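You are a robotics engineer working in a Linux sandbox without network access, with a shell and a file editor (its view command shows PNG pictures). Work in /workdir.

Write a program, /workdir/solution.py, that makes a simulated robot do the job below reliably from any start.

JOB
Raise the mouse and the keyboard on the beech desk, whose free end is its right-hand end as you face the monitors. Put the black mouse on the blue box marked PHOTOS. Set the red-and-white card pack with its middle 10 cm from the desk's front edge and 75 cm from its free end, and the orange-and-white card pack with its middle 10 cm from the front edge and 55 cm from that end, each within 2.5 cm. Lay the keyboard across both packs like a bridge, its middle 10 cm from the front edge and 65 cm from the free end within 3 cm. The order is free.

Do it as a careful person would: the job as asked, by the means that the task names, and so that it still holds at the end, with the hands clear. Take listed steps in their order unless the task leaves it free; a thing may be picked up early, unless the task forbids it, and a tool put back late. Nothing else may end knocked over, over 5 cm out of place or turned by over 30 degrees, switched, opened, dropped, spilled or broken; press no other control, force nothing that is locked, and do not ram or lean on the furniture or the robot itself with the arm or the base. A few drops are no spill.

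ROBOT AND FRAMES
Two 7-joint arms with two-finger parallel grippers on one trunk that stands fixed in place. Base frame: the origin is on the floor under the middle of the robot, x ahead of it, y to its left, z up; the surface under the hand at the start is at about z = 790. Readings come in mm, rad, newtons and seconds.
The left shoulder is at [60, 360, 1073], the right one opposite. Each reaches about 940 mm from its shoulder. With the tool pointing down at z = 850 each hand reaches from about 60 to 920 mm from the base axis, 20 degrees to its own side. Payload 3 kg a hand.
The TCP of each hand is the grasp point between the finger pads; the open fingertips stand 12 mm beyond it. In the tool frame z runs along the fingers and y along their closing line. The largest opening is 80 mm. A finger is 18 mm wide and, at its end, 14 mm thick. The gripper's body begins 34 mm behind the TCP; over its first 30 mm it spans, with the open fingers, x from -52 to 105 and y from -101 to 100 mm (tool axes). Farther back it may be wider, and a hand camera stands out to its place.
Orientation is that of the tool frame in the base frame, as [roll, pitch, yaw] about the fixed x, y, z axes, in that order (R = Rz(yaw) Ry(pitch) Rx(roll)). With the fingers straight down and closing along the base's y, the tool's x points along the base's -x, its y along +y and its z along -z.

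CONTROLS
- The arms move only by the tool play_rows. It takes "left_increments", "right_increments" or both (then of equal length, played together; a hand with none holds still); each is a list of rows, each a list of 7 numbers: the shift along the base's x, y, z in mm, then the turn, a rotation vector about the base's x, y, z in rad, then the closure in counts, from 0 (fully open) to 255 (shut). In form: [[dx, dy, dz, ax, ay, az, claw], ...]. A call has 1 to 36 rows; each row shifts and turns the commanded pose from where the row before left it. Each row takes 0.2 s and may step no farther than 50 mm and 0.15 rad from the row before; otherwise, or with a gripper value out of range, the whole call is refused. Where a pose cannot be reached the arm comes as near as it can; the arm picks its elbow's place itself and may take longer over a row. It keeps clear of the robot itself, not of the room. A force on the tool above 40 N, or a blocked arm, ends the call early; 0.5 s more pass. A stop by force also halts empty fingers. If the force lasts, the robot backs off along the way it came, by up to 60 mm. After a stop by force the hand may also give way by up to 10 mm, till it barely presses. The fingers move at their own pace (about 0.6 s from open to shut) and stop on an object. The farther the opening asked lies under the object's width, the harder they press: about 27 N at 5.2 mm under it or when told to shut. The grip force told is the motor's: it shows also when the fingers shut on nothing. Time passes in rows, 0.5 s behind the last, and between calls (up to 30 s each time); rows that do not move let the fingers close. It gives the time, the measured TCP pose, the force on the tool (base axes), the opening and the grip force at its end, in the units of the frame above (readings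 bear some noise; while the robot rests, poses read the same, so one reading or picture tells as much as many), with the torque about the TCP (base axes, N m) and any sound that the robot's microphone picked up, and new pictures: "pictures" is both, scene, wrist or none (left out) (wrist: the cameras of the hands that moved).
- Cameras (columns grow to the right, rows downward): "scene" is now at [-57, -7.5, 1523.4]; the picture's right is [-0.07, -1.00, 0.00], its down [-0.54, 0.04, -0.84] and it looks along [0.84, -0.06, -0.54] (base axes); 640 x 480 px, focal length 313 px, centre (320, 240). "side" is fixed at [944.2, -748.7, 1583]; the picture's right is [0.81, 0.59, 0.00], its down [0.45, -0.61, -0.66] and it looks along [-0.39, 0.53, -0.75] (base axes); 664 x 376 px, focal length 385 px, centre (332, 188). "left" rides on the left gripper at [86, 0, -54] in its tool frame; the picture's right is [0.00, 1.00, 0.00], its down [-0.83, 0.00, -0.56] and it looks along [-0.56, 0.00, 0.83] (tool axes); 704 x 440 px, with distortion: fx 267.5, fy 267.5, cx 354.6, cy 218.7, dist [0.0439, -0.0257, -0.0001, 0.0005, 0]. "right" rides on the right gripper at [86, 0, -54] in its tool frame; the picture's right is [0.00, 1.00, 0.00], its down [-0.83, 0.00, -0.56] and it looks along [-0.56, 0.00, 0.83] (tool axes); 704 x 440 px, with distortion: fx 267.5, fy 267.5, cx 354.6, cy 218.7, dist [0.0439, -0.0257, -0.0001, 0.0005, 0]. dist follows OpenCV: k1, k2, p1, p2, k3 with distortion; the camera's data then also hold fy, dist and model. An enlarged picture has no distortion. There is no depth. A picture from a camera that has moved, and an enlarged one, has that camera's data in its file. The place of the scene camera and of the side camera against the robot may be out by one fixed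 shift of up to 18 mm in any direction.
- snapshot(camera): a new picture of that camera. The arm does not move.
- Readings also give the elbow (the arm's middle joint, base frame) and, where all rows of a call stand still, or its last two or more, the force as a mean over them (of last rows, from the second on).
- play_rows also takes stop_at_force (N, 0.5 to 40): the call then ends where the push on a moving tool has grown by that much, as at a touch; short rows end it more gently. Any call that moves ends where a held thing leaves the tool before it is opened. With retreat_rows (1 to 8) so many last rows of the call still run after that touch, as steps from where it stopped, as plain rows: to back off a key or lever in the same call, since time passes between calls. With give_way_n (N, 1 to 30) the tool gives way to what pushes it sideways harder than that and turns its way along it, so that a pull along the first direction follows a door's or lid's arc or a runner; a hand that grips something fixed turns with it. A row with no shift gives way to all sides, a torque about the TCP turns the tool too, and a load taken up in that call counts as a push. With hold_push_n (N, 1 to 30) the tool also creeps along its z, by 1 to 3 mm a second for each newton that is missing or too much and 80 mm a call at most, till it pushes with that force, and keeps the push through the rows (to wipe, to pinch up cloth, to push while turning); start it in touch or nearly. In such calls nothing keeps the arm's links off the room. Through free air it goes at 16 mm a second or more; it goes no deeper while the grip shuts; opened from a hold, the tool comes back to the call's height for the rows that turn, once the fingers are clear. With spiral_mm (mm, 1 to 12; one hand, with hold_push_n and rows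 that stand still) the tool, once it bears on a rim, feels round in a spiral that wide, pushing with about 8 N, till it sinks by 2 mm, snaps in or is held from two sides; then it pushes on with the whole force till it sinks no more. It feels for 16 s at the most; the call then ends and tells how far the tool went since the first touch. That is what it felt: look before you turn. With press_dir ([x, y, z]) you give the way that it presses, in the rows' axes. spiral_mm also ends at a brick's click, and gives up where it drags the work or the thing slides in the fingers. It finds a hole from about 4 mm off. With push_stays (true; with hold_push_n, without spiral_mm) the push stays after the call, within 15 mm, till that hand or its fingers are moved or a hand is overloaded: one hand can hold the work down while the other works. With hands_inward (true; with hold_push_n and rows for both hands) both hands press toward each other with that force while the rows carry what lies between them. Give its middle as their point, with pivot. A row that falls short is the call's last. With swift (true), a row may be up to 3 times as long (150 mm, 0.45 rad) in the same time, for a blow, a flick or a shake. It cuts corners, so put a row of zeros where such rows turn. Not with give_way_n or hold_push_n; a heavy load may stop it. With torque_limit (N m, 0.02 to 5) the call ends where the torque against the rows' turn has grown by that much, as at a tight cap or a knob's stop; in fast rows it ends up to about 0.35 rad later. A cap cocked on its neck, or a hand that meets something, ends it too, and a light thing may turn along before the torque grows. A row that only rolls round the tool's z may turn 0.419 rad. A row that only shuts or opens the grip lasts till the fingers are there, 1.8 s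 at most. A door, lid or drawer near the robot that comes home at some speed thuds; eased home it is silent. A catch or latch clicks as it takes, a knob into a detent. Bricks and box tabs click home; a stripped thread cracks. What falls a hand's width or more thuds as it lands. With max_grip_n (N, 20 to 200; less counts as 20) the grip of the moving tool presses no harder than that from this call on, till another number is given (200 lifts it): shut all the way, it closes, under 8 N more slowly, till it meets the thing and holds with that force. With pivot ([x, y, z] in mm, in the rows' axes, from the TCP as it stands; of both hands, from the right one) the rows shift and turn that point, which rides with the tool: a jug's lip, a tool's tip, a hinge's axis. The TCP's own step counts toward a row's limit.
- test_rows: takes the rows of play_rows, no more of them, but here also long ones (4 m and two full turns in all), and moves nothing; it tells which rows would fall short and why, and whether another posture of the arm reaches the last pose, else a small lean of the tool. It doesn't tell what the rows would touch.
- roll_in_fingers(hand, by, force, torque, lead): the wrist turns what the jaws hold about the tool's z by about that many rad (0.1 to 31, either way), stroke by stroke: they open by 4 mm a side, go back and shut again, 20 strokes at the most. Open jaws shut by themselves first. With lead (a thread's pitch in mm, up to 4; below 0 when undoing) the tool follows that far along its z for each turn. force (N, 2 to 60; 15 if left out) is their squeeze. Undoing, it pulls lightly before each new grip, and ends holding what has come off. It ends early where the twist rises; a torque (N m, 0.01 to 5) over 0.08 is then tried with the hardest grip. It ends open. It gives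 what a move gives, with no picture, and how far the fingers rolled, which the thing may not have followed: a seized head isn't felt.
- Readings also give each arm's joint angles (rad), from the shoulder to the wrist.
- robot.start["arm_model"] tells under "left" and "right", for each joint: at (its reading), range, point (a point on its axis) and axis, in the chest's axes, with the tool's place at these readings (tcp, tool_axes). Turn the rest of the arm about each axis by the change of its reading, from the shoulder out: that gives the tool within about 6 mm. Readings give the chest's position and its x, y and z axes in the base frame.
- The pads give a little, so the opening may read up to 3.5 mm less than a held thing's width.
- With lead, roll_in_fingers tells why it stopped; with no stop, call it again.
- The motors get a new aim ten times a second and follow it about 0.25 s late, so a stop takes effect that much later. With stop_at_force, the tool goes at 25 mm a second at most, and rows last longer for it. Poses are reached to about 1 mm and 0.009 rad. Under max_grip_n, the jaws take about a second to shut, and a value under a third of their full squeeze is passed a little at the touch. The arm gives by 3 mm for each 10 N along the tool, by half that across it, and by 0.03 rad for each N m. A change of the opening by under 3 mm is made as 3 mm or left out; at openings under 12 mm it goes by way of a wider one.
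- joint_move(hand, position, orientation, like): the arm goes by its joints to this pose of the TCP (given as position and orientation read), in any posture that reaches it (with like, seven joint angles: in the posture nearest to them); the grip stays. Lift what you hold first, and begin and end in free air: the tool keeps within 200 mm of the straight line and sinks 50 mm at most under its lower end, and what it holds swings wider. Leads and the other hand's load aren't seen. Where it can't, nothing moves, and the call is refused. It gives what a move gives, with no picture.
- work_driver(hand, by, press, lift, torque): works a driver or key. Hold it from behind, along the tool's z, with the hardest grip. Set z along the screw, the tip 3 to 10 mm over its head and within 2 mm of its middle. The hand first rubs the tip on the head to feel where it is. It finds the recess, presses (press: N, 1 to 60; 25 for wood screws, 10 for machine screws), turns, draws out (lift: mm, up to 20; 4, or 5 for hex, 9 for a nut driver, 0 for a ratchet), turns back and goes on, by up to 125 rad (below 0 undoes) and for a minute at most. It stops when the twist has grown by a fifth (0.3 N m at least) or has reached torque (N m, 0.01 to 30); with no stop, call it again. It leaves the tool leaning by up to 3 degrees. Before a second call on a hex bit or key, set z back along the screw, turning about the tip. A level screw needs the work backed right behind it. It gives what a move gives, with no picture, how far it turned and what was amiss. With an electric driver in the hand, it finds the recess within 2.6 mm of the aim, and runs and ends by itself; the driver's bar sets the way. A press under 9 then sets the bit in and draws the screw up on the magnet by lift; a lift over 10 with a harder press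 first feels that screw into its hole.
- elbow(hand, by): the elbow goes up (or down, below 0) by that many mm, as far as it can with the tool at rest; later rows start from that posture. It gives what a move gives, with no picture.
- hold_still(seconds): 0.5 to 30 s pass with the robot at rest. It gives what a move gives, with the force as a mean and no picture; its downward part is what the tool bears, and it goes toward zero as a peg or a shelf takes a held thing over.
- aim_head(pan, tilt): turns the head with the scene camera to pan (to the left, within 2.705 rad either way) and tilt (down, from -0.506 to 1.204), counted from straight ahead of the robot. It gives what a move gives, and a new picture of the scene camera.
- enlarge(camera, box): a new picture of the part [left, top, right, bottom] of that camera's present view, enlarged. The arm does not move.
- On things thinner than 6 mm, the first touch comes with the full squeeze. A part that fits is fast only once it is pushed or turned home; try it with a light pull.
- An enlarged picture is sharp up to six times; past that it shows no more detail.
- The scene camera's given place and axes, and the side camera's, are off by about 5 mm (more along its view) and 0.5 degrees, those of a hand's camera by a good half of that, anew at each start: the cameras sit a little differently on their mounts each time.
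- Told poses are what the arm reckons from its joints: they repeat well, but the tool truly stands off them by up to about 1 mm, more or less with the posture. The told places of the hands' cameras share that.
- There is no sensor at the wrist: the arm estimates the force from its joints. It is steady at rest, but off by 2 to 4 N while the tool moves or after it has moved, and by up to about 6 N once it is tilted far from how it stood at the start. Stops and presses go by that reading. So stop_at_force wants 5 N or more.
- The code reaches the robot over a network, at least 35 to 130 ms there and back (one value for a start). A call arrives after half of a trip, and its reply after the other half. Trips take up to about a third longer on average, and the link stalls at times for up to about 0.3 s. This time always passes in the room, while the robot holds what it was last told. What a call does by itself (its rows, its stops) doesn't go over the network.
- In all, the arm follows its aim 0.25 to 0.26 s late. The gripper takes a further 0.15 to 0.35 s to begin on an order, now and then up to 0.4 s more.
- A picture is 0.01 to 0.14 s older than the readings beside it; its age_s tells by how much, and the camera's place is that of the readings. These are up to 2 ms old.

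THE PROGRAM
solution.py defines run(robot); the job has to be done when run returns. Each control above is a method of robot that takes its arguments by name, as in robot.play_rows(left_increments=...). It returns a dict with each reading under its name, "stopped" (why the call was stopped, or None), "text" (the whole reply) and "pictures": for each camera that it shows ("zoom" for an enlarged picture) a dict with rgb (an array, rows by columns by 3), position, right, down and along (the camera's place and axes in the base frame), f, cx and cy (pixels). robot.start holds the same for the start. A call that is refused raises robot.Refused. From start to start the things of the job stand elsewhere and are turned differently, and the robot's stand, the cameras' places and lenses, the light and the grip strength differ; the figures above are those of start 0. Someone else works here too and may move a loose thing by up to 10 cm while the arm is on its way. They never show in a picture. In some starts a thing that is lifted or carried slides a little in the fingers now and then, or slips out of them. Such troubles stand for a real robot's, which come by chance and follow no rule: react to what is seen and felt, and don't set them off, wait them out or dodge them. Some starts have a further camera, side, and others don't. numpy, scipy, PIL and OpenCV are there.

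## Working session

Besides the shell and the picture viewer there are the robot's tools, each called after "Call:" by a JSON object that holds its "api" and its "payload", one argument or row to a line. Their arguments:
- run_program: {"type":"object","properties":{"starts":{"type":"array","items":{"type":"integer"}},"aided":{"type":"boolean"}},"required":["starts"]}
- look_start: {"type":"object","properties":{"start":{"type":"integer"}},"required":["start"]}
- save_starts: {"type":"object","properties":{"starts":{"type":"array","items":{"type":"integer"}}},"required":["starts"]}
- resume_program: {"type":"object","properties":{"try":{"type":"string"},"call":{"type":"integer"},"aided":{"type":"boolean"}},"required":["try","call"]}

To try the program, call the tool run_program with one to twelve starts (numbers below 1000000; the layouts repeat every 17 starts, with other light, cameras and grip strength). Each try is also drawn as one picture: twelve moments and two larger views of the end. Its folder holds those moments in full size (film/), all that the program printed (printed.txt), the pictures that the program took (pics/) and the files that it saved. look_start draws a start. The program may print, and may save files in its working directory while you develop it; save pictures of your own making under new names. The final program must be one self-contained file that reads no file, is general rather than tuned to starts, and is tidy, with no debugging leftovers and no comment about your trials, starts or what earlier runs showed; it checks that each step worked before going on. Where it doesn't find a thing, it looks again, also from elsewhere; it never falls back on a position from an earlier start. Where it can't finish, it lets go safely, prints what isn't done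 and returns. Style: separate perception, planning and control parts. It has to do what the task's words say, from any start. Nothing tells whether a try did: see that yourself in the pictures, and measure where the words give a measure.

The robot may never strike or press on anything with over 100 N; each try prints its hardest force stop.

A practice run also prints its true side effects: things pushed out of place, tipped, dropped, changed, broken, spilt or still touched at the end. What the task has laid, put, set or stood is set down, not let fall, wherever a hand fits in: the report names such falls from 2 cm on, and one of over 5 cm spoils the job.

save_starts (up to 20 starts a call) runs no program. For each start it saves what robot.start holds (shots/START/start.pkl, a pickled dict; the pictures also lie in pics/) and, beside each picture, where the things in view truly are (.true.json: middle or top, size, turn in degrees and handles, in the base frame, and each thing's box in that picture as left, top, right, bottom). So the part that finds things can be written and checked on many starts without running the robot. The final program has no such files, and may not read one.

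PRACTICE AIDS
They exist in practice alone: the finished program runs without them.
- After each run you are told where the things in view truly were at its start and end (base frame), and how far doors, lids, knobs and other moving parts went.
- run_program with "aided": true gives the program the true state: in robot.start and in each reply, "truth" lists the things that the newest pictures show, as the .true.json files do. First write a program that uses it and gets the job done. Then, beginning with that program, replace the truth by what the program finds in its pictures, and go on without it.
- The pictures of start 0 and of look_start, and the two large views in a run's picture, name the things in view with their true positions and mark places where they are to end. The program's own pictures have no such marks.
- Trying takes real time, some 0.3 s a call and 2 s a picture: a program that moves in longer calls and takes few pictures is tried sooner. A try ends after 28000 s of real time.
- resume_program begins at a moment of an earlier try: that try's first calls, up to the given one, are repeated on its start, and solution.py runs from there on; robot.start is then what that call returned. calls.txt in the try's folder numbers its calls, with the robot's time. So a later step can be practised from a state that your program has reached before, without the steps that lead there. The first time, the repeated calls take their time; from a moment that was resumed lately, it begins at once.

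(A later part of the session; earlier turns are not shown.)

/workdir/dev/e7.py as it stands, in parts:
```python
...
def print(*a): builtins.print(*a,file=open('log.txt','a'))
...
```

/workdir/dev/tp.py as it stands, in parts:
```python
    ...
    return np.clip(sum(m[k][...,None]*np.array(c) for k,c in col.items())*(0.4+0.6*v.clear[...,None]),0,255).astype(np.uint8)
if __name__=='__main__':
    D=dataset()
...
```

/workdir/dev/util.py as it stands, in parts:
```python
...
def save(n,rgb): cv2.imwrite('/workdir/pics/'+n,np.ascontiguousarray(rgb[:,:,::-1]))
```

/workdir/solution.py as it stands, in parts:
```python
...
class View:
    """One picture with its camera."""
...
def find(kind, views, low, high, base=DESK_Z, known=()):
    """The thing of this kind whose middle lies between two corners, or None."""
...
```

```bash
cd /workdir && cat runs/026_start352/pics/$(ls runs/026_start352/pics | grep json | sed -n 6p); sed -n '/^# -* *[Cc]ontrol/,$p' solution.py | wc -l; sed -n '760,1172p' solution.py
```

```text
{"position": [433.2, -299.9, 1154.3], "right": [0.001, 1.0, 0.0001], "down": [0.8269, -0.0008, 0.5624], "along": [0.5624, -0.0005, -0.8269], "f": 267.5, "cx": 354.6, "cy": 218.7, "fy": 267.5, "dist": [0.0439, -0.0257, -0.0001, 0.0005, 0], "model": "radial", "age_s": 0.041}435
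        self.reading = robot.start
        self.claw = {hand: 0 for hand in HANDS}
        self.camera_shift = {hand: 0.0 for hand in HANDS}

    def pose(self, hand):
        return Pose(np.array(self.reading[f"{hand}_position"], float),
                    Rotation.from_euler("xyz", self.reading[f"{hand}_orientation"]).as_matrix())

    def opening(self, hand):
        return self.reading[f"{hand}_gripper_width"]

    def view(self, hand):
        """What the hand's camera shows now, without the hand's own fingers."""
        picture = (self.reading.get("pictures") or {}).get(hand)
        view = View(picture or self.robot.snapshot(camera=hand)["pictures"][hand], self.camera_shift[hand])
        for side in (-1, 1):
            view.hide(self.pose(hand).to_base(finger_points(self.opening(hand), side)))
        return view

    def calibrate_cameras(self):
        """Compare the newest pictures with those of the start; the open fingers are the same in both."""
        for hand in HANDS:
            pictures = [reading["pictures"].get(hand) for reading in (self.robot.start, self.reading)]
            self.camera_shift[hand] = camera_shift([picture for picture in pictures if picture])

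    def rows(self, hand, path, step, turn_step=0.12):
        rows, here = [], self.pose(hand)
        for pose in path:
            shift = pose.position - here.position
            swing = Rotation.from_matrix(pose.axes @ here.axes.T).as_rotvec()
            count = math.ceil(max(np.linalg.norm(shift) / step, np.linalg.norm(swing) / turn_step) - 1e-6)
            rows += [[*map(float, np.r_[shift, swing] / count), self.claw[hand]] for _ in range(count)]
            here = pose
        return rows

    def still(self, hand, count=1):
        return [[0.0] * 6 + [self.claw[hand]]] * count

    def play(self, rows, **options):
        self.reading = self.robot.play_rows(**{f"{hand}_increments": rows[hand] for hand in rows}, **options)
        return self.reading["stopped"]

    def travel(self, paths, step=30, look=False, **options):
        """Take each hand through its poses; gives why that was stopped, or None."""
        rows = {hand: self.rows(hand, path, step) for hand, path in paths.items()}
        count = max(1, *map(len, rows.values()))
        rows = {hand: own + self.still(hand, count - len(own)) for hand, own in rows.items()}
        for first in range(0, count, MAX_ROWS):
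            if look and first + MAX_ROWS >= count:
                options["pictures"] = "wrist"
            stopped = self.play({hand: own[first:first + MAX_ROWS] for hand, own in rows.items()}, **options)
            if stopped:
                return stopped
        return None

    def go(self, paths, **options):
        """Travel where nothing should be in the way."""
        stopped = self.travel(paths, **options)
        if stopped:
            raise Setback(f"a move was stopped: {stopped}")
        for hand, path in paths.items():
            if np.linalg.norm(self.pose(hand).position - path[-1].position) > 8:
                raise Setback(f"the {hand} hand fell short")

    def feel(self, poses, step=5, slack=3.0):
        """Move gently till the hands touch something; gives how far they are from the poses."""
        left = math.inf
        for _ in range(3):
            stopped = self.travel({hand: [pose] for hand, pose in poses.items()}, step, stop_at_force=TOUCH_FORCE)
            before, left = left, max(np.linalg.norm(self.pose(hand).position - pose.position)
                                     for hand, pose in poses.items())
            if not stopped or left < slack or before - left < 3:
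                break
        return left

    def reaches(self, hand, path):
        reply = self.robot.test_rows(**{f"{hand}_increments": self.rows(hand, path, 100, 0.5)})
        return not any("short" in key for key in reply)

    def set_opening(self, hand, opening):
        """Takes effect with the hand's next rows."""
        self.claw[hand] = round(SHUT * (1 - opening / FULL_OPENING))

    def work_fingers(self, hands, opening):
        for hand in hands:
            self.set_opening(hand, opening)
        self.play({hand: self.still(hand) for hand in hands}, max_grip_n=GRIP_FORCE)

    def holds(self, hand, kind):
        return self.claw[hand] == SHUT and kind.width - 9 < self.opening(hand) < kind.width + 5

    def withdraw(self):
        """Back each hand off its work to a height where it is clear of everything."""
        paths = {}
        for hand in HANDS:
            pose = self.pose(hand)
            if pose.position[2] < TRAVEL_Z:
                paths[hand] = [pose.backed((TRAVEL_Z + 10 - pose.position[2]) / -pose.axes[2, 2])]
        if paths:
            self.travel(paths, step=20)


class OneHandMove:
    """Takes a pack or the mouse to its goal."""

    def __init__(self, arms, desk, things, goal, check_box):
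        self.arms, self.desk, self.things, self.goal = arms, desk, things, goal
        self.check_box = check_box and goal.raised
        self.kind = goal.kind
        self.hand = hand_for(things[self.kind], desk)
        self.obstacles = others(things, self.kind)
        self.grip = None

    def run(self):
        thing = self.approach()
        self.take(thing)
        try:
            self.carry(thing)
        finally:
            self.set_down()

    def choose_grip(self, thing):
        """Settles how to hold the thing; gives it as the hand will face it, or None for lack of room."""
        choices = grip_choices(self.hand, thing, self.goal, self.obstacles)
        for grip, start, end in choices[:12]:
            if self.arms.reaches(self.hand, [grip.pose(start).backed(HOVER), grip.pose(start), grip.pose(end)]):
                self.grip, self.goal = grip, end
                return start
        if choices:
            raise Setback(f"the {self.kind.name} is out of reach")
        return None

    def slide_clear(self, thing):
        """Slide a hemmed-in thing away from its neighbours with the fingertips on its top."""
        place = roomier_place(thing, self.desk, self.obstacles)
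        if not place:
            raise Setback(f"there is no room to grip the {self.kind.name}")
        tips = Pose(np.r_[thing.xy, thing.top + FINGERTIP], pointing_down(self.desk.yaw))
        self.arms.set_opening(self.hand, 0)
        self.arms.go({self.hand: [tips.lifted(HOVER), tips.lifted(NEAR / 2)]})
        if not 1 < self.arms.feel({self.hand: tips.lifted(-8)}, step=4, slack=14) < 14:
            raise Setback(f"the fingertips did not find the top of the {self.kind.name}")
        end = self.arms.pose(self.hand).shifted(np.r_[place.xy - thing.xy, 0])
        self.arms.travel({self.hand: [end]}, step=3, hold_push_n=SLIDE_FORCE)
        self.arms.withdraw()
        return place

    def look_from(self, thing, distance):
        self.arms.set_opening(self.hand, self.grip.opening)
        self.arms.go({self.hand: [self.grip.pose(thing).backed(distance)]}, look=True)
        return [self.arms.view(self.hand)]

    def approach(self):
        """Bring the open fingers just over the thing, following it if it is not where it was."""
        thing, doubted = self.things[self.kind], False
        for _ in range(6):
            faced = self.choose_grip(thing)
            if not faced:
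                thing = self.slide_clear(thing)
                continue
            thing = faced
            seen = find_near(thing, self.look_from(thing, HOVER), self.obstacles)
            if not seen:
                raise Setback(f"the {self.kind.name} is not under the hand")
            thing, moved = replace(seen, yaw=nearest_turn(seen.yaw, thing.yaw)), thing.change(seen) > 12
            if not moved:
                seen = follow(thing, self.look_from(thing, NEAR))
                if seen and thing.change(seen) < 5:
                    return seen
                if doubted:
                    return thing
                self.arms.withdraw()
            doubted = not moved
        raise Setback(f"the {self.kind.name} does not keep its place")

    def take(self, thing):
        if self.arms.feel({self.hand: self.grip.pose(thing)}) > 4:
            raise Setback(f"the hand met something on its way down to the {self.kind.name}")
        self.arms.work_fingers([self.hand], 0)
        if not self.arms.holds(self.hand, self.kind):
            self.arms.work_fingers([self.hand], self.grip.opening)
            raise Setback(f"the fingers missed the {self.kind.name}")

    def carry(self, thing):
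        """Bring the thing over its goal, or back again if the box that it is to lie on has gone."""
        path = carry_path(self.grip, thing, self.goal, self.desk, self.obstacles)
        pause = last_free_spot(self.grip, self.kind, path, self.obstacles) if self.goal.raised else 0
        if pause:
            self.follow_path(path[:pause + 1])
            self.check_seat()
        self.follow_path(path[pause:], look=self.check_box)
        if self.check_box and not self.box_below():
            height = path[-1].position[2]
            self.follow_path([pose.lifted(height - pose.position[2]) for pose in path[::-1]])
            self.goal = thing
            raise Setback("the box is not where it was")

    def follow_path(self, path, look=False):
        self.arms.go({self.hand: path}, step=20, look=look)
        if not self.arms.holds(self.hand, self.kind):
            raise Setback(f"the {self.kind.name} slipped out of the fingers")

    def check_seat(self):
        """Dip toward the desk: a thing that has sunk in the fingers, and would hit the box, touches it."""
        below = replace(self.grip.held(self.kind, self.arms.pose(self.hand)), base=DESK_Z)
        if self.arms.feel({self.hand: self.grip.pose(below).lifted(3)}, step=4, slack=4) > 4:
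            self.goal = below
            raise Setback(f"the {self.kind.name} has sunk in the fingers")

    def box_below(self):
        view = self.arms.view(self.hand)
        view.hide(self.grip.held(self.kind, self.arms.pose(self.hand)).to_base(self.kind.shape))
        box = follow(self.things[BOX], [view])
        return box and box.distance(self.goal) < 12

    def set_down(self):
        """Lower what the hand still holds till it rests on what lies below, and let go."""
        if self.arms.reading["stopped"]:
            self.arms.work_fingers([self.hand], 0)  # fingers that have lost their hold need time to show it
        if self.arms.holds(self.hand, self.kind):
            here = self.grip.held(self.kind, self.arms.pose(self.hand))
            for base in (min(self.goal.base, here.base), DESK_Z):
                pressed = self.grip.pose(replace(here, base=base - 6))
                if self.arms.feel({self.hand: pressed}, step=4, slack=10) > 1 or base == DESK_Z:
                    break
        self.arms.work_fingers([self.hand], self.grip.opening)


class KeyboardMove:
    """Takes the keyboard to its goal, clamped between the backs of the shut fingers."""

    def __init__(self, arms, things, goal):
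        self.arms, self.things, self.goal = arms, things, goal

    def run(self):
        keyboard = self.approach()
        rest = keyboard.base
        try:
            self.lift(keyboard)
            self.carry()
            rest = self.goal.base
        finally:
            self.set_down(rest)

    def views(self):
        return [self.arms.view(hand) for hand in HANDS]

    def go_over(self, keyboard, back, height):
        shift = turn("z", nearest_turn(keyboard.yaw - math.pi / 2, 0)) @ [-back, 0, height]
        self.arms.go({hand: [pose.shifted(shift)] for hand, pose in clamp_poses(keyboard).items()}, look=True)

    def approach(self):
        """Lower the hands beside the keyboard's ends, following it if it is not where it was."""
        keyboard, doubted = self.things[KEYBOARD], False
        self.arms.work_fingers(HANDS, 0)
        for _ in range(6):
            self.go_over(keyboard, 20, HOVER)
            seen = find_near(keyboard, self.views())
            if not seen:
                raise Setback("the keyboard is not under the hands")
            keyboard, moved = seen, keyboard.change(seen) > 12
            if not moved:
                if clamp_room(keyboard, self.goal, [self.things[BOX], self.things[MOUSE]]) < 2:
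                    raise Setback("there is no room for the hands at the keyboard's ends")
                self.go_over(keyboard, 0, NEAR)
                seen = follow(keyboard, self.views())
                if doubted or (seen and keyboard.change(seen) < 7):
                    if self.arms.feel(clamp_poses(keyboard)) > 4:
                        raise Setback("a hand met something on its way down to the keyboard")
                    return keyboard
                self.arms.withdraw()
            doubted = not moved
        raise Setback("the keyboard does not keep its place")

    def between(self):
        """The middle between the tools, and the way from the right one to the left one."""
        left, right = (self.arms.pose(hand).position for hand in HANDS)
        return (left + right) / 2, left - right

    def clamped(self):
        return abs(np.linalg.norm(self.between()[1]) - 2 * CLAMP_REACH) < 8

    def load(self):
        return -sum(self.arms.reading[f"{hand}_mean force"][2] for hand in HANDS)

    def press_along(self, shift, count, yaw=0.0, force=CLAMP_FORCE):
        """Move both hands as one while they press toward each other; gives why that was stopped, or None."""
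        rows = [[*map(float, np.divide(shift, count)), 0.0, 0.0, yaw / count, SHUT]] * count
        rows += self.arms.still("left", 3)
        return self.arms.play({hand: rows for hand in HANDS}, hands_inward=True, hold_push_n=force,
                              push_stays=True, pivot=[float(v) for v in self.between()[1] / 2])

    def shift(self, shift, count, yaw=0.0):
        stopped = self.press_along(shift, count, yaw)
        if stopped:
            raise Setback(f"moving the keyboard was stopped: {stopped}")
        if not self.clamped():
            raise Setback("the keyboard is not between the hands")

    def lift(self, keyboard):
        """Close in on the keyboard's ends and raise it over the height of the packs."""
        self.shift([0, 0, 0], 15)
        empty = self.load()
        self.shift([0, 0, self.goal.base - keyboard.base + 14], 9)
        if self.load() - empty < LEAST_KEYBOARD_WEIGHT:
            raise Setback("the keyboard did not come up with the hands")

    def carry(self):
        for _ in range(8):
            middle, across = self.between()
            way = self.goal.xy - middle[:2]
            yaw = nearest_turn(self.goal.yaw - math.atan2(across[1], across[0]), 0)
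            count = math.ceil(max(np.linalg.norm(way), abs(yaw) * CLAMP_REACH, 1) / 10)
            share = min(1, 9 / count)
            self.shift([*(way * share), 0], min(count, 9), yaw * share)
            if share == 1:
                return

    def set_down(self, base):
        """Lower the keyboard, if the hands have it, till it rests at that height, and part the hands."""
        drop = self.between()[0][2] - (base + CLAMP_HEIGHT - 6)
        if self.clamped() and drop > 10:
            self.press_along([0, 0, -drop], math.ceil(drop / 2.5), force=LANDING_FORCE)
        across = self.between()[1]
        outward = 25 * across / np.linalg.norm(across)
        self.arms.travel({hand: [self.arms.pose(hand).shifted(SIDE[hand] * outward)] for hand in HANDS}, step=5)


class Job:
    """Surveys, decides and acts until every thing is in its place."""

    TRIES = 5

    def __init__(self, robot):
        self.arms = Arms(robot)
        self.desk = None
        self.things = {}
        self.views = []

    def look(self, places, z=LOOK_Z, yaw=0.0):
        """Views of both hand cameras from over the given places."""
        self.arms.withdraw()
        for hand in HANDS:
            self.arms.set_opening(hand, FULL_OPENING)
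        self.arms.travel({hand: [Pose(np.r_[place, z], pointing_down(yaw))] for hand, place in zip(HANDS, places)},
                         look=True)
        return [self.arms.view(hand) for hand in HANDS]

    def look_over_desk(self, depth=70, alongs=(880, 290), z=LOOK_Z):
        return self.look([self.desk.point(depth, along) for along in alongs], z, self.desk.yaw)

    def measure_desk(self):
        """Find the desk from close to the robot, then measure it from over its edge till two measures agree."""
        for x, y in ((520, 300), (420, 450), (600, 200)):
            self.desk = find_desk(self.look([(x, y), (x, -y)]))
            if self.desk:
                break
        else:
            raise Setback("the desk's corner was not found")
        self.arms.calibrate_cameras()
        measures = [self.desk]
        for depth, along in ((70, 290), (20, 180), (120, 380), (70, 90)):
            desk = find_desk(self.look_over_desk(depth, (880, along)))
            if desk:
                self.desk = desk
                if any(desk.agrees(earlier) for earlier in measures):
                    return
                measures.append(desk)
        raise Setback("the measures of the desk's corner do not agree")

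    def survey(self):
        """Find all things, from further places if some are missing."""
        found = {}
        for outlook in ({}, {"depth": 150, "alongs": (1000, 400)}, {"alongs": (700, 150), "z": LOOK_Z + 80}):
            self.views = self.look_over_desk(**outlook)
            found = {**find_things(self.views, self.desk, self.things), **found}
            if len(found) == 5:
                break
        self.things = found

    def work(self):
        self.measure_desk()
        tries = Counter()
        while True:
            self.survey()
            steps = open_steps(self.desk, self.things, self.views)
            goal = next((step for step in steps if tries[step.kind, step.raised] < self.TRIES), None)
            if not goal:
                return
            tries[goal.kind, goal.raised] += 1
            try:
                if goal.kind is KEYBOARD:
                    KeyboardMove(self.arms, self.things, goal).run()
                else:
                    early = tries[goal.kind, goal.raised] <= 2
                    OneHandMove(self.arms, self.desk, self.things, goal, check_box=early).run()
            except Setback as setback:
                print(f"Looking again: {setback}.")

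    def unfinished(self):
        return [kind.name for kind in (ORANGE, RED, MOUSE, KEYBOARD)
                if not (self.desk and in_place(kind, self.desk, self.things))]


def run(robot):
    job = Job(robot)
    try:
        job.work()
    except (Setback, robot.Refused) as trouble:
        print(f"Giving up: {trouble}.")
        job.arms.withdraw()
    unfinished = job.unfinished()
    print(f"Not done: {', '.join(unfinished)}." if unfinished else "Done: the mouse and the keyboard are raised.")
```

```bash
cd /workdir && cat > dev/trace.py <<'E'
import sys, os, json, glob, importlib.util, numpy as np
from PIL import Image
spec=importlib.util.spec_from_file_location('S','/workdir/solution.py'); S=importlib.util.module_from_spec(spec); sys.modules['S']=S; spec.loader.exec_module(S)
def load(p):
    d=json.load(open(p[:-4]+'.json')); d['rgb']=np.array(Image.open(p).convert('RGB')); return d
def one(run):
    out=[f'== {run}']
    pics=sorted(glob.glob(f'runs/{run}/pics/*_left.png')+glob.glob(f'runs/{run}/pics/*_right.png'))
    nums=sorted({os.path.basename(p)[:3] for p in pics})
    for n in nums[3:]:
        ps=[p for p in pics if os.path.basename(p).startswith(n)]
        ds=[load(p) for p in ps]
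        views=[S.View(d) for d in ds]
        line=f"{n} {'+'.join(os.path.basename(p)[4] for p in ps):3s} camz {ds[0]['position'][2]:.0f} "
        for name,kind in (('orange',S.ORANGE),('red',S.RED)):
            t=S.find(kind,views,np.array([500.,-450]),np.array([800.,520]))
            line+=f" {name} {np.round(t.xy).astype(int).tolist() if t else None}"
        out.append(line)
    return '\n'.join(out)
if __name__=='__main__':
    from multiprocessing import Pool
    with Pool(4) as p:
        for r in p.map(one,sys.argv[1:]): print(r)
E
python3 dev/trace.py 025_start340 025_start341 025_start342 025_start347 026_start349 026_start352 026_start353 026_start354 026_start355; rm -rf __pycache__
```

```text
== 025_start340
003 l+r camz 1154  orange [650, -211] red [652, 328]
006 r   camz 970  orange [649, -210] red None
007 r   camz 905  orange [649, -210] red None
016 l+r camz 1154  orange [659, -63] red [652, 328]
019 l   camz 970  orange None red [648, 329]
021 l   camz 904  orange None red None
024 l   camz 970  orange None red [649, 241]
026 l   camz 969  orange None red [649, 242]
028 l   camz 904  orange None red [649, 242]
037 l+r camz 1154  orange [660, -62] red [660, 139]
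040 r   camz 940  orange None red None
041 r   camz 879  orange None red None
048 r   camz 882  orange None red None
053 l+r camz 1154  orange [660, -62] red [660, 139]
057 l+r camz 973  orange None red None
058 l+r camz 906  orange None red None
070 l+r camz 1155  orange None red None
== 025_start341
003 l+r camz 1154  orange [602, -265] red [620, 288]
006 r   camz 970  orange [600, -259] red None
007 r   camz 904  orange [616, -207] red None
011 r   camz 970  orange [621, -191] red None
013 r   camz 970  orange [621, -189] red None
014 r   camz 905  orange [620, -190] red None
023 l+r camz 1155  orange [614, -116] red [620, 288]
026 l   camz 971  orange None red [620, 288]
028 l   camz 904  orange None red [619, 288]
037 l+r camz 1155  orange [613, -116] red [611, 92]
040 r   camz 940  orange None red None
042 r   camz 879  orange None red None
052 l+r camz 1154  orange [614, -116] red [612, 92]
055 l+r camz 972  orange None red None
056 l+r camz 907  orange None red None
069 l+r camz 1154  orange None red None
071 r   camz 941  orange None red None
073 r   camz 878  orange None red None
076 r   camz 883  orange None red None
081 l+r camz 1154  orange None red None
== 025_start342
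003 l+r camz 1154  orange [654, -235] red [684, 304]
006 r   camz 970  orange [651, -240] red None
008 r   camz 904  orange [637, -291] red None
011 r   camz 970  orange [629, -319] red None
013 r   camz 969  orange [630, -317] red None
015 r   camz 905  orange [630, -316] red None
024 l+r camz 1154  orange [659, -104] red [683, 303]
027 l   camz 970  orange None red [680, 300]
029 l   camz 904  orange None red [680, 300]
039 l+r camz 1154  orange [660, -104] red [664, 111]
042 l   camz 969  orange [661, -112] red [663, 104]
044 l   camz 905  orange None red [663, 104]
053 l+r camz 1153  orange [660, -105] red [665, 98]
056 r   camz 940  orange None red None
057 r   camz 880  orange None red None
064 r   camz 883  orange None red None
069 l+r camz 1154  orange [660, -105] red [666, 97]
072 l+r camz 971  orange None red None
074 l+r camz 906  orange None red None
085 l+r camz 1156  orange None red None
== 025_start347
003 l+r camz 1155  orange [631, -252] red [659, 293]
006 r   camz 970  orange [632, -259] red None
008 r   camz 906  orange [676, -291] red None
011 r   camz 971  orange [711, -318] red None
013 r   camz 970  orange [709, -315] red None
015 r   camz 905  orange [709, -314] red None
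024 l+r camz 1154  orange [656, -109] red [659, 293]
027 l   camz 970  orange None red [658, 288]
029 l   camz 904  orange None red [658, 289]
038 l+r camz 1155  orange [656, -109] red [661, 89]
041 r   camz 941  orange None red None
043 r   camz 878  orange None red None
050 r   camz 884  orange None red None
055 l+r camz 1154  orange [656, -109] red [661, 89]
059 l+r camz 971  orange None red None
060 l+r camz 907  orange None red None
072 l+r camz 1153  orange None red None
== 026_start349
003 l+r camz 1155  orange [604, -244] red [619, 273]
006 r   camz 969  orange [610, -246] red None
008 r   camz 906  orange [583, -291] red None
011 r   camz 970  orange [583, -291] red None
013 r   camz 970  orange [584, -292] red None
015 r   camz 904  orange [584, -292] red None
024 l+r camz 1155  orange [603, -105] red [619, 274]
027 l   camz 970  orange None red [622, 273]
029 l   camz 905  orange None red [622, 273]
038 l+r camz 1154  orange [602, -104] red [603, 94]
041 r   camz 940  orange None red None
043 r   camz 878  orange None red None
050 r   camz 883  orange None red None
055 l+r camz 1154  orange [602, -104] red [603, 94]
059 l+r camz 971  orange None red None
060 l+r camz 907  orange None red None
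072 l+r camz 1155  orange None red None
== 026_start352
003 l+r camz 1155  orange [652, -264] red [651, 287]
006 r   camz 970  orange [654, -259] red None
008 r   camz 905  orange [696, -296] red None
011 r   camz 970  orange [729, -326] red None
013 r   camz 970  orange [728, -325] red None
015 r   camz 905  orange [728, -325] red None
024 l+r camz 1154  orange [705, -279] red [651, 287]
027 r   camz 970  orange [706, -274] red None
028 r   camz 905  orange [706, -274] red None
037 l+r camz 1155  orange [660, -118] red [651, 287]
040 l   camz 969  orange None red [650, 289]
042 l   camz 905  orange None red [650, 288]
052 l+r camz 1153  orange [661, -118] red [658, 97]
055 l   camz 970  orange None red [657, 100]
057 l   camz 904  orange None red [656, 100]
066 l+r camz 1154  orange [660, -118] red [658, 82]
069 r   camz 940  orange None red None
070 r   camz 878  orange None red None
077 r   camz 883  orange None red None
082 l+r camz 1154  orange [660, -118] red [658, 82]
085 l+r camz 972  orange None red None
086 l+r camz 906  orange None red None
097 l+r camz 1154  orange None red None
== 026_start353
003 l+r camz 1154  orange [635, -256] red [626, 280]
006 r   camz 970  orange [638, -253] red None
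008 r   camz 905  orange [604, -247] red None
011 r   camz 969  orange [569, -240] red None
013 r   camz 970  orange [568, -239] red None
014 r   camz 905  orange [568, -240] red None
023 l+r camz 1154  orange [608, -113] red [626, 280]
026 l   camz 969  orange None red [625, 277]
028 l   camz 905  orange None red [624, 277]
037 l+r camz 1155  orange [608, -112] red [614, 220]
040 l   camz 969  orange None red [614, 215]
041 l   camz 905  orange None red [614, 215]
051 l+r camz 1153  orange [609, -112] red [611, 112]
054 l   camz 970  orange None red [611, 109]
056 l   camz 904  orange None red [611, 109]
065 l+r camz 1154  orange [608, -112] red [609, 98]
068 r   camz 939  orange None red None
069 r   camz 880  orange None red None
076 r   camz 884  orange None red None
081 l+r camz 1154  orange [609, -112] red [610, 97]
084 l+r camz 972  orange None red None
085 l+r camz 907  orange None red None
097 l+r camz 1154  orange None red None
== 026_start354
004 l+r camz 1154  orange [650, -161] red [674, 390]
006 r   camz 970  orange [651, -157] red None
008 r   camz 904  orange [651, -157] red None
018 l+r camz 1154  orange [663, -29] red [674, 391]
021 r   camz 970  orange [664, -29] red None
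023 r   camz 905  orange [663, -27] red None
032 l+r camz 1153  orange [662, -19] red [674, 390]
035 l   camz 969  orange None red [671, 386]
036 l   camz 905  orange None red [671, 385]
045 l+r camz 1154  orange [663, -18] red [665, 190]
048 r   camz 938  orange None red None
050 r   camz 880  orange None red None
057 r   camz 883  orange None red None
062 l+r camz 1154  orange [663, -18] red [666, 190]
065 l+r camz 972  orange None red None
066 l+r camz 907  orange None red None
078 l+r camz 1154  orange None red None
== 026_start355
003 l+r camz 1155  orange [593, -225] red [607, 358]
006 r   camz 970  orange [596, -221] red None
007 r   camz 905  orange [596, -222] red None
016 l+r camz 1155  orange [610, -130] red [607, 358]
019 r   camz 969  orange [613, -126] red None
021 r   camz 905  orange [612, -126] red None
030 l+r camz 1155  orange [608, -63] red [606, 358]
033 l   camz 970  orange None red [603, 363]
034 l   camz 905  orange None red None
038 l   camz 969  orange None red [554, 333]
040 l   camz 969  orange None red [555, 335]
041 l   camz 905  orange None red [556, 334]
050 l+r camz 1155  orange [608, -62] red [609, 132]
053 r   camz 941  orange None red None
055 r   camz 878  orange None red None
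062 r   camz 883  orange None red None
067 l+r camz 1155  orange [608, -62] red [609, 132]
071 l+r camz 971  orange None red None
072 l+r camz 907  orange None red None
084 l+r camz 1156  orange None red None
```

```bash
cd /workdir && ls runs/026_start353/film | head -20; python3 - <<'E'
from PIL import Image, ImageDraw
W,H=480,300
sheet=Image.new('RGB',(W*4,H*2))
for i,s in enumerate(range(349,357)):
    im=Image.open(f'runs/026_start{s}/film.png').convert('RGB').crop((960,400,1280,600)).resize((W,H),Image.LANCZOS)
    ImageDraw.Draw(im).text((4,20),str(s),fill='yellow')
    sheet.paste(im,(W*(i%4),H*(i//4)))
sheet.save('dev/ends_026.png')
E
cmp solution.py dev/final_v2.py && echo unchanged; grep -nE "open\(|imread|imwrite|pickle|truth|np\.load|\.save" solution.py; sed -n 1,22p solution.py
```

```text
00_0s.png
01_14s.png
02_26s.png
03_46s.png
04_59s.png
05_72s.png
06_85s.png
07_96s.png
08_109s.png
09_134s.png
10_151s.png
11_162s.png
unchanged
"""Raise the mouse onto the PHOTOS box and the keyboard onto the two card packs.

The robot surveys the desk with both hand cameras, picks the next thing that is not yet in its
place, moves it and surveys again, until everything is in place. Packs and mouse are gripped
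with one hand; the keyboard is clamped end to end between the backs of both hands' fingers.

Lengths are in mm, angles in rad and forces in N; places are in the robot's base frame.
"""
import math
from collections import Counter
from dataclasses import dataclass, replace
from itertools import product

import cv2
import numpy as np
from scipy.spatial.transform import Rotation

DESK_Z = 790.0
FINGERTIP = 12          # beyond the tool's place
HANDS = ("left", "right")
SIDE = {"left": 1, "right": -1}
```

View /workdir/dev/ends_026.png

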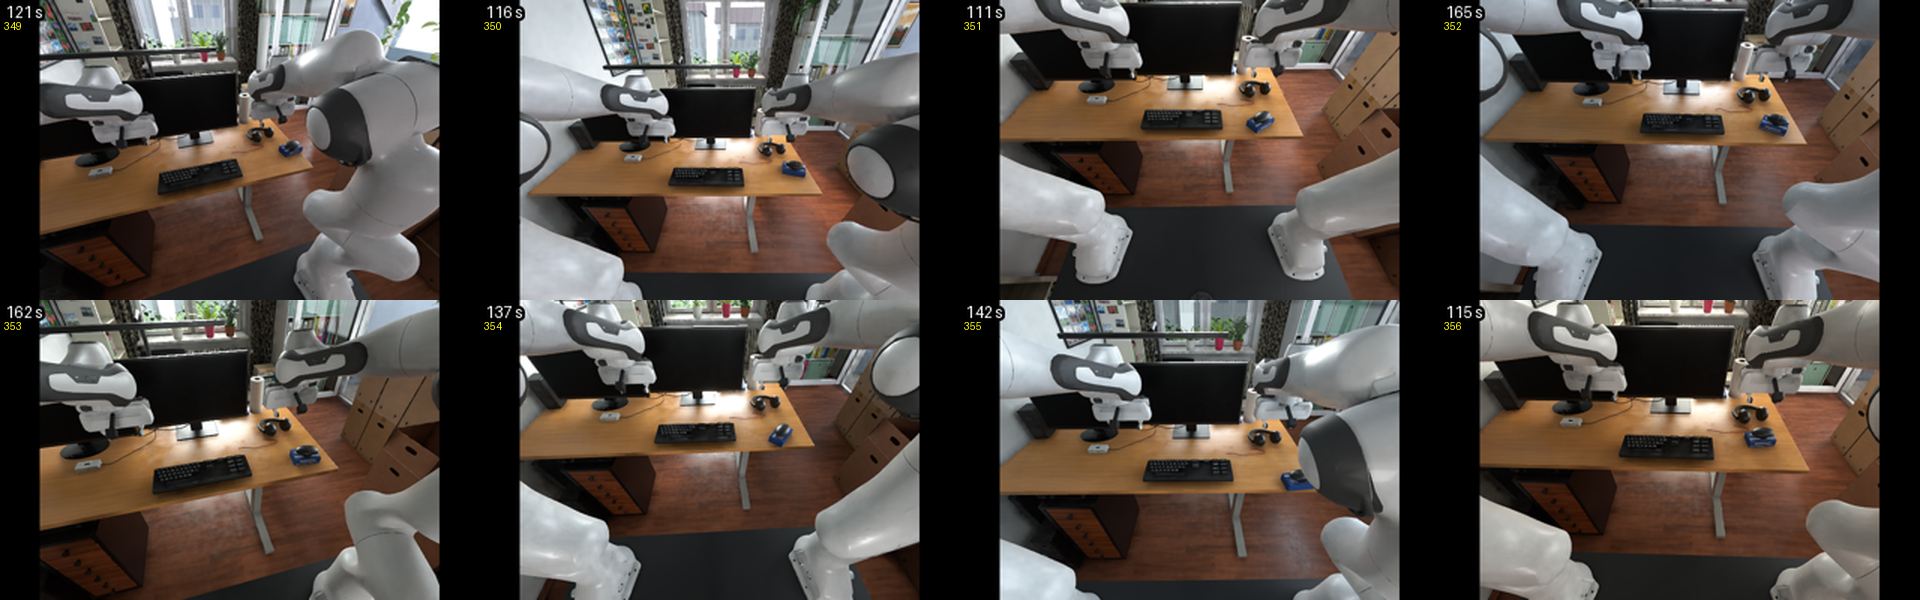

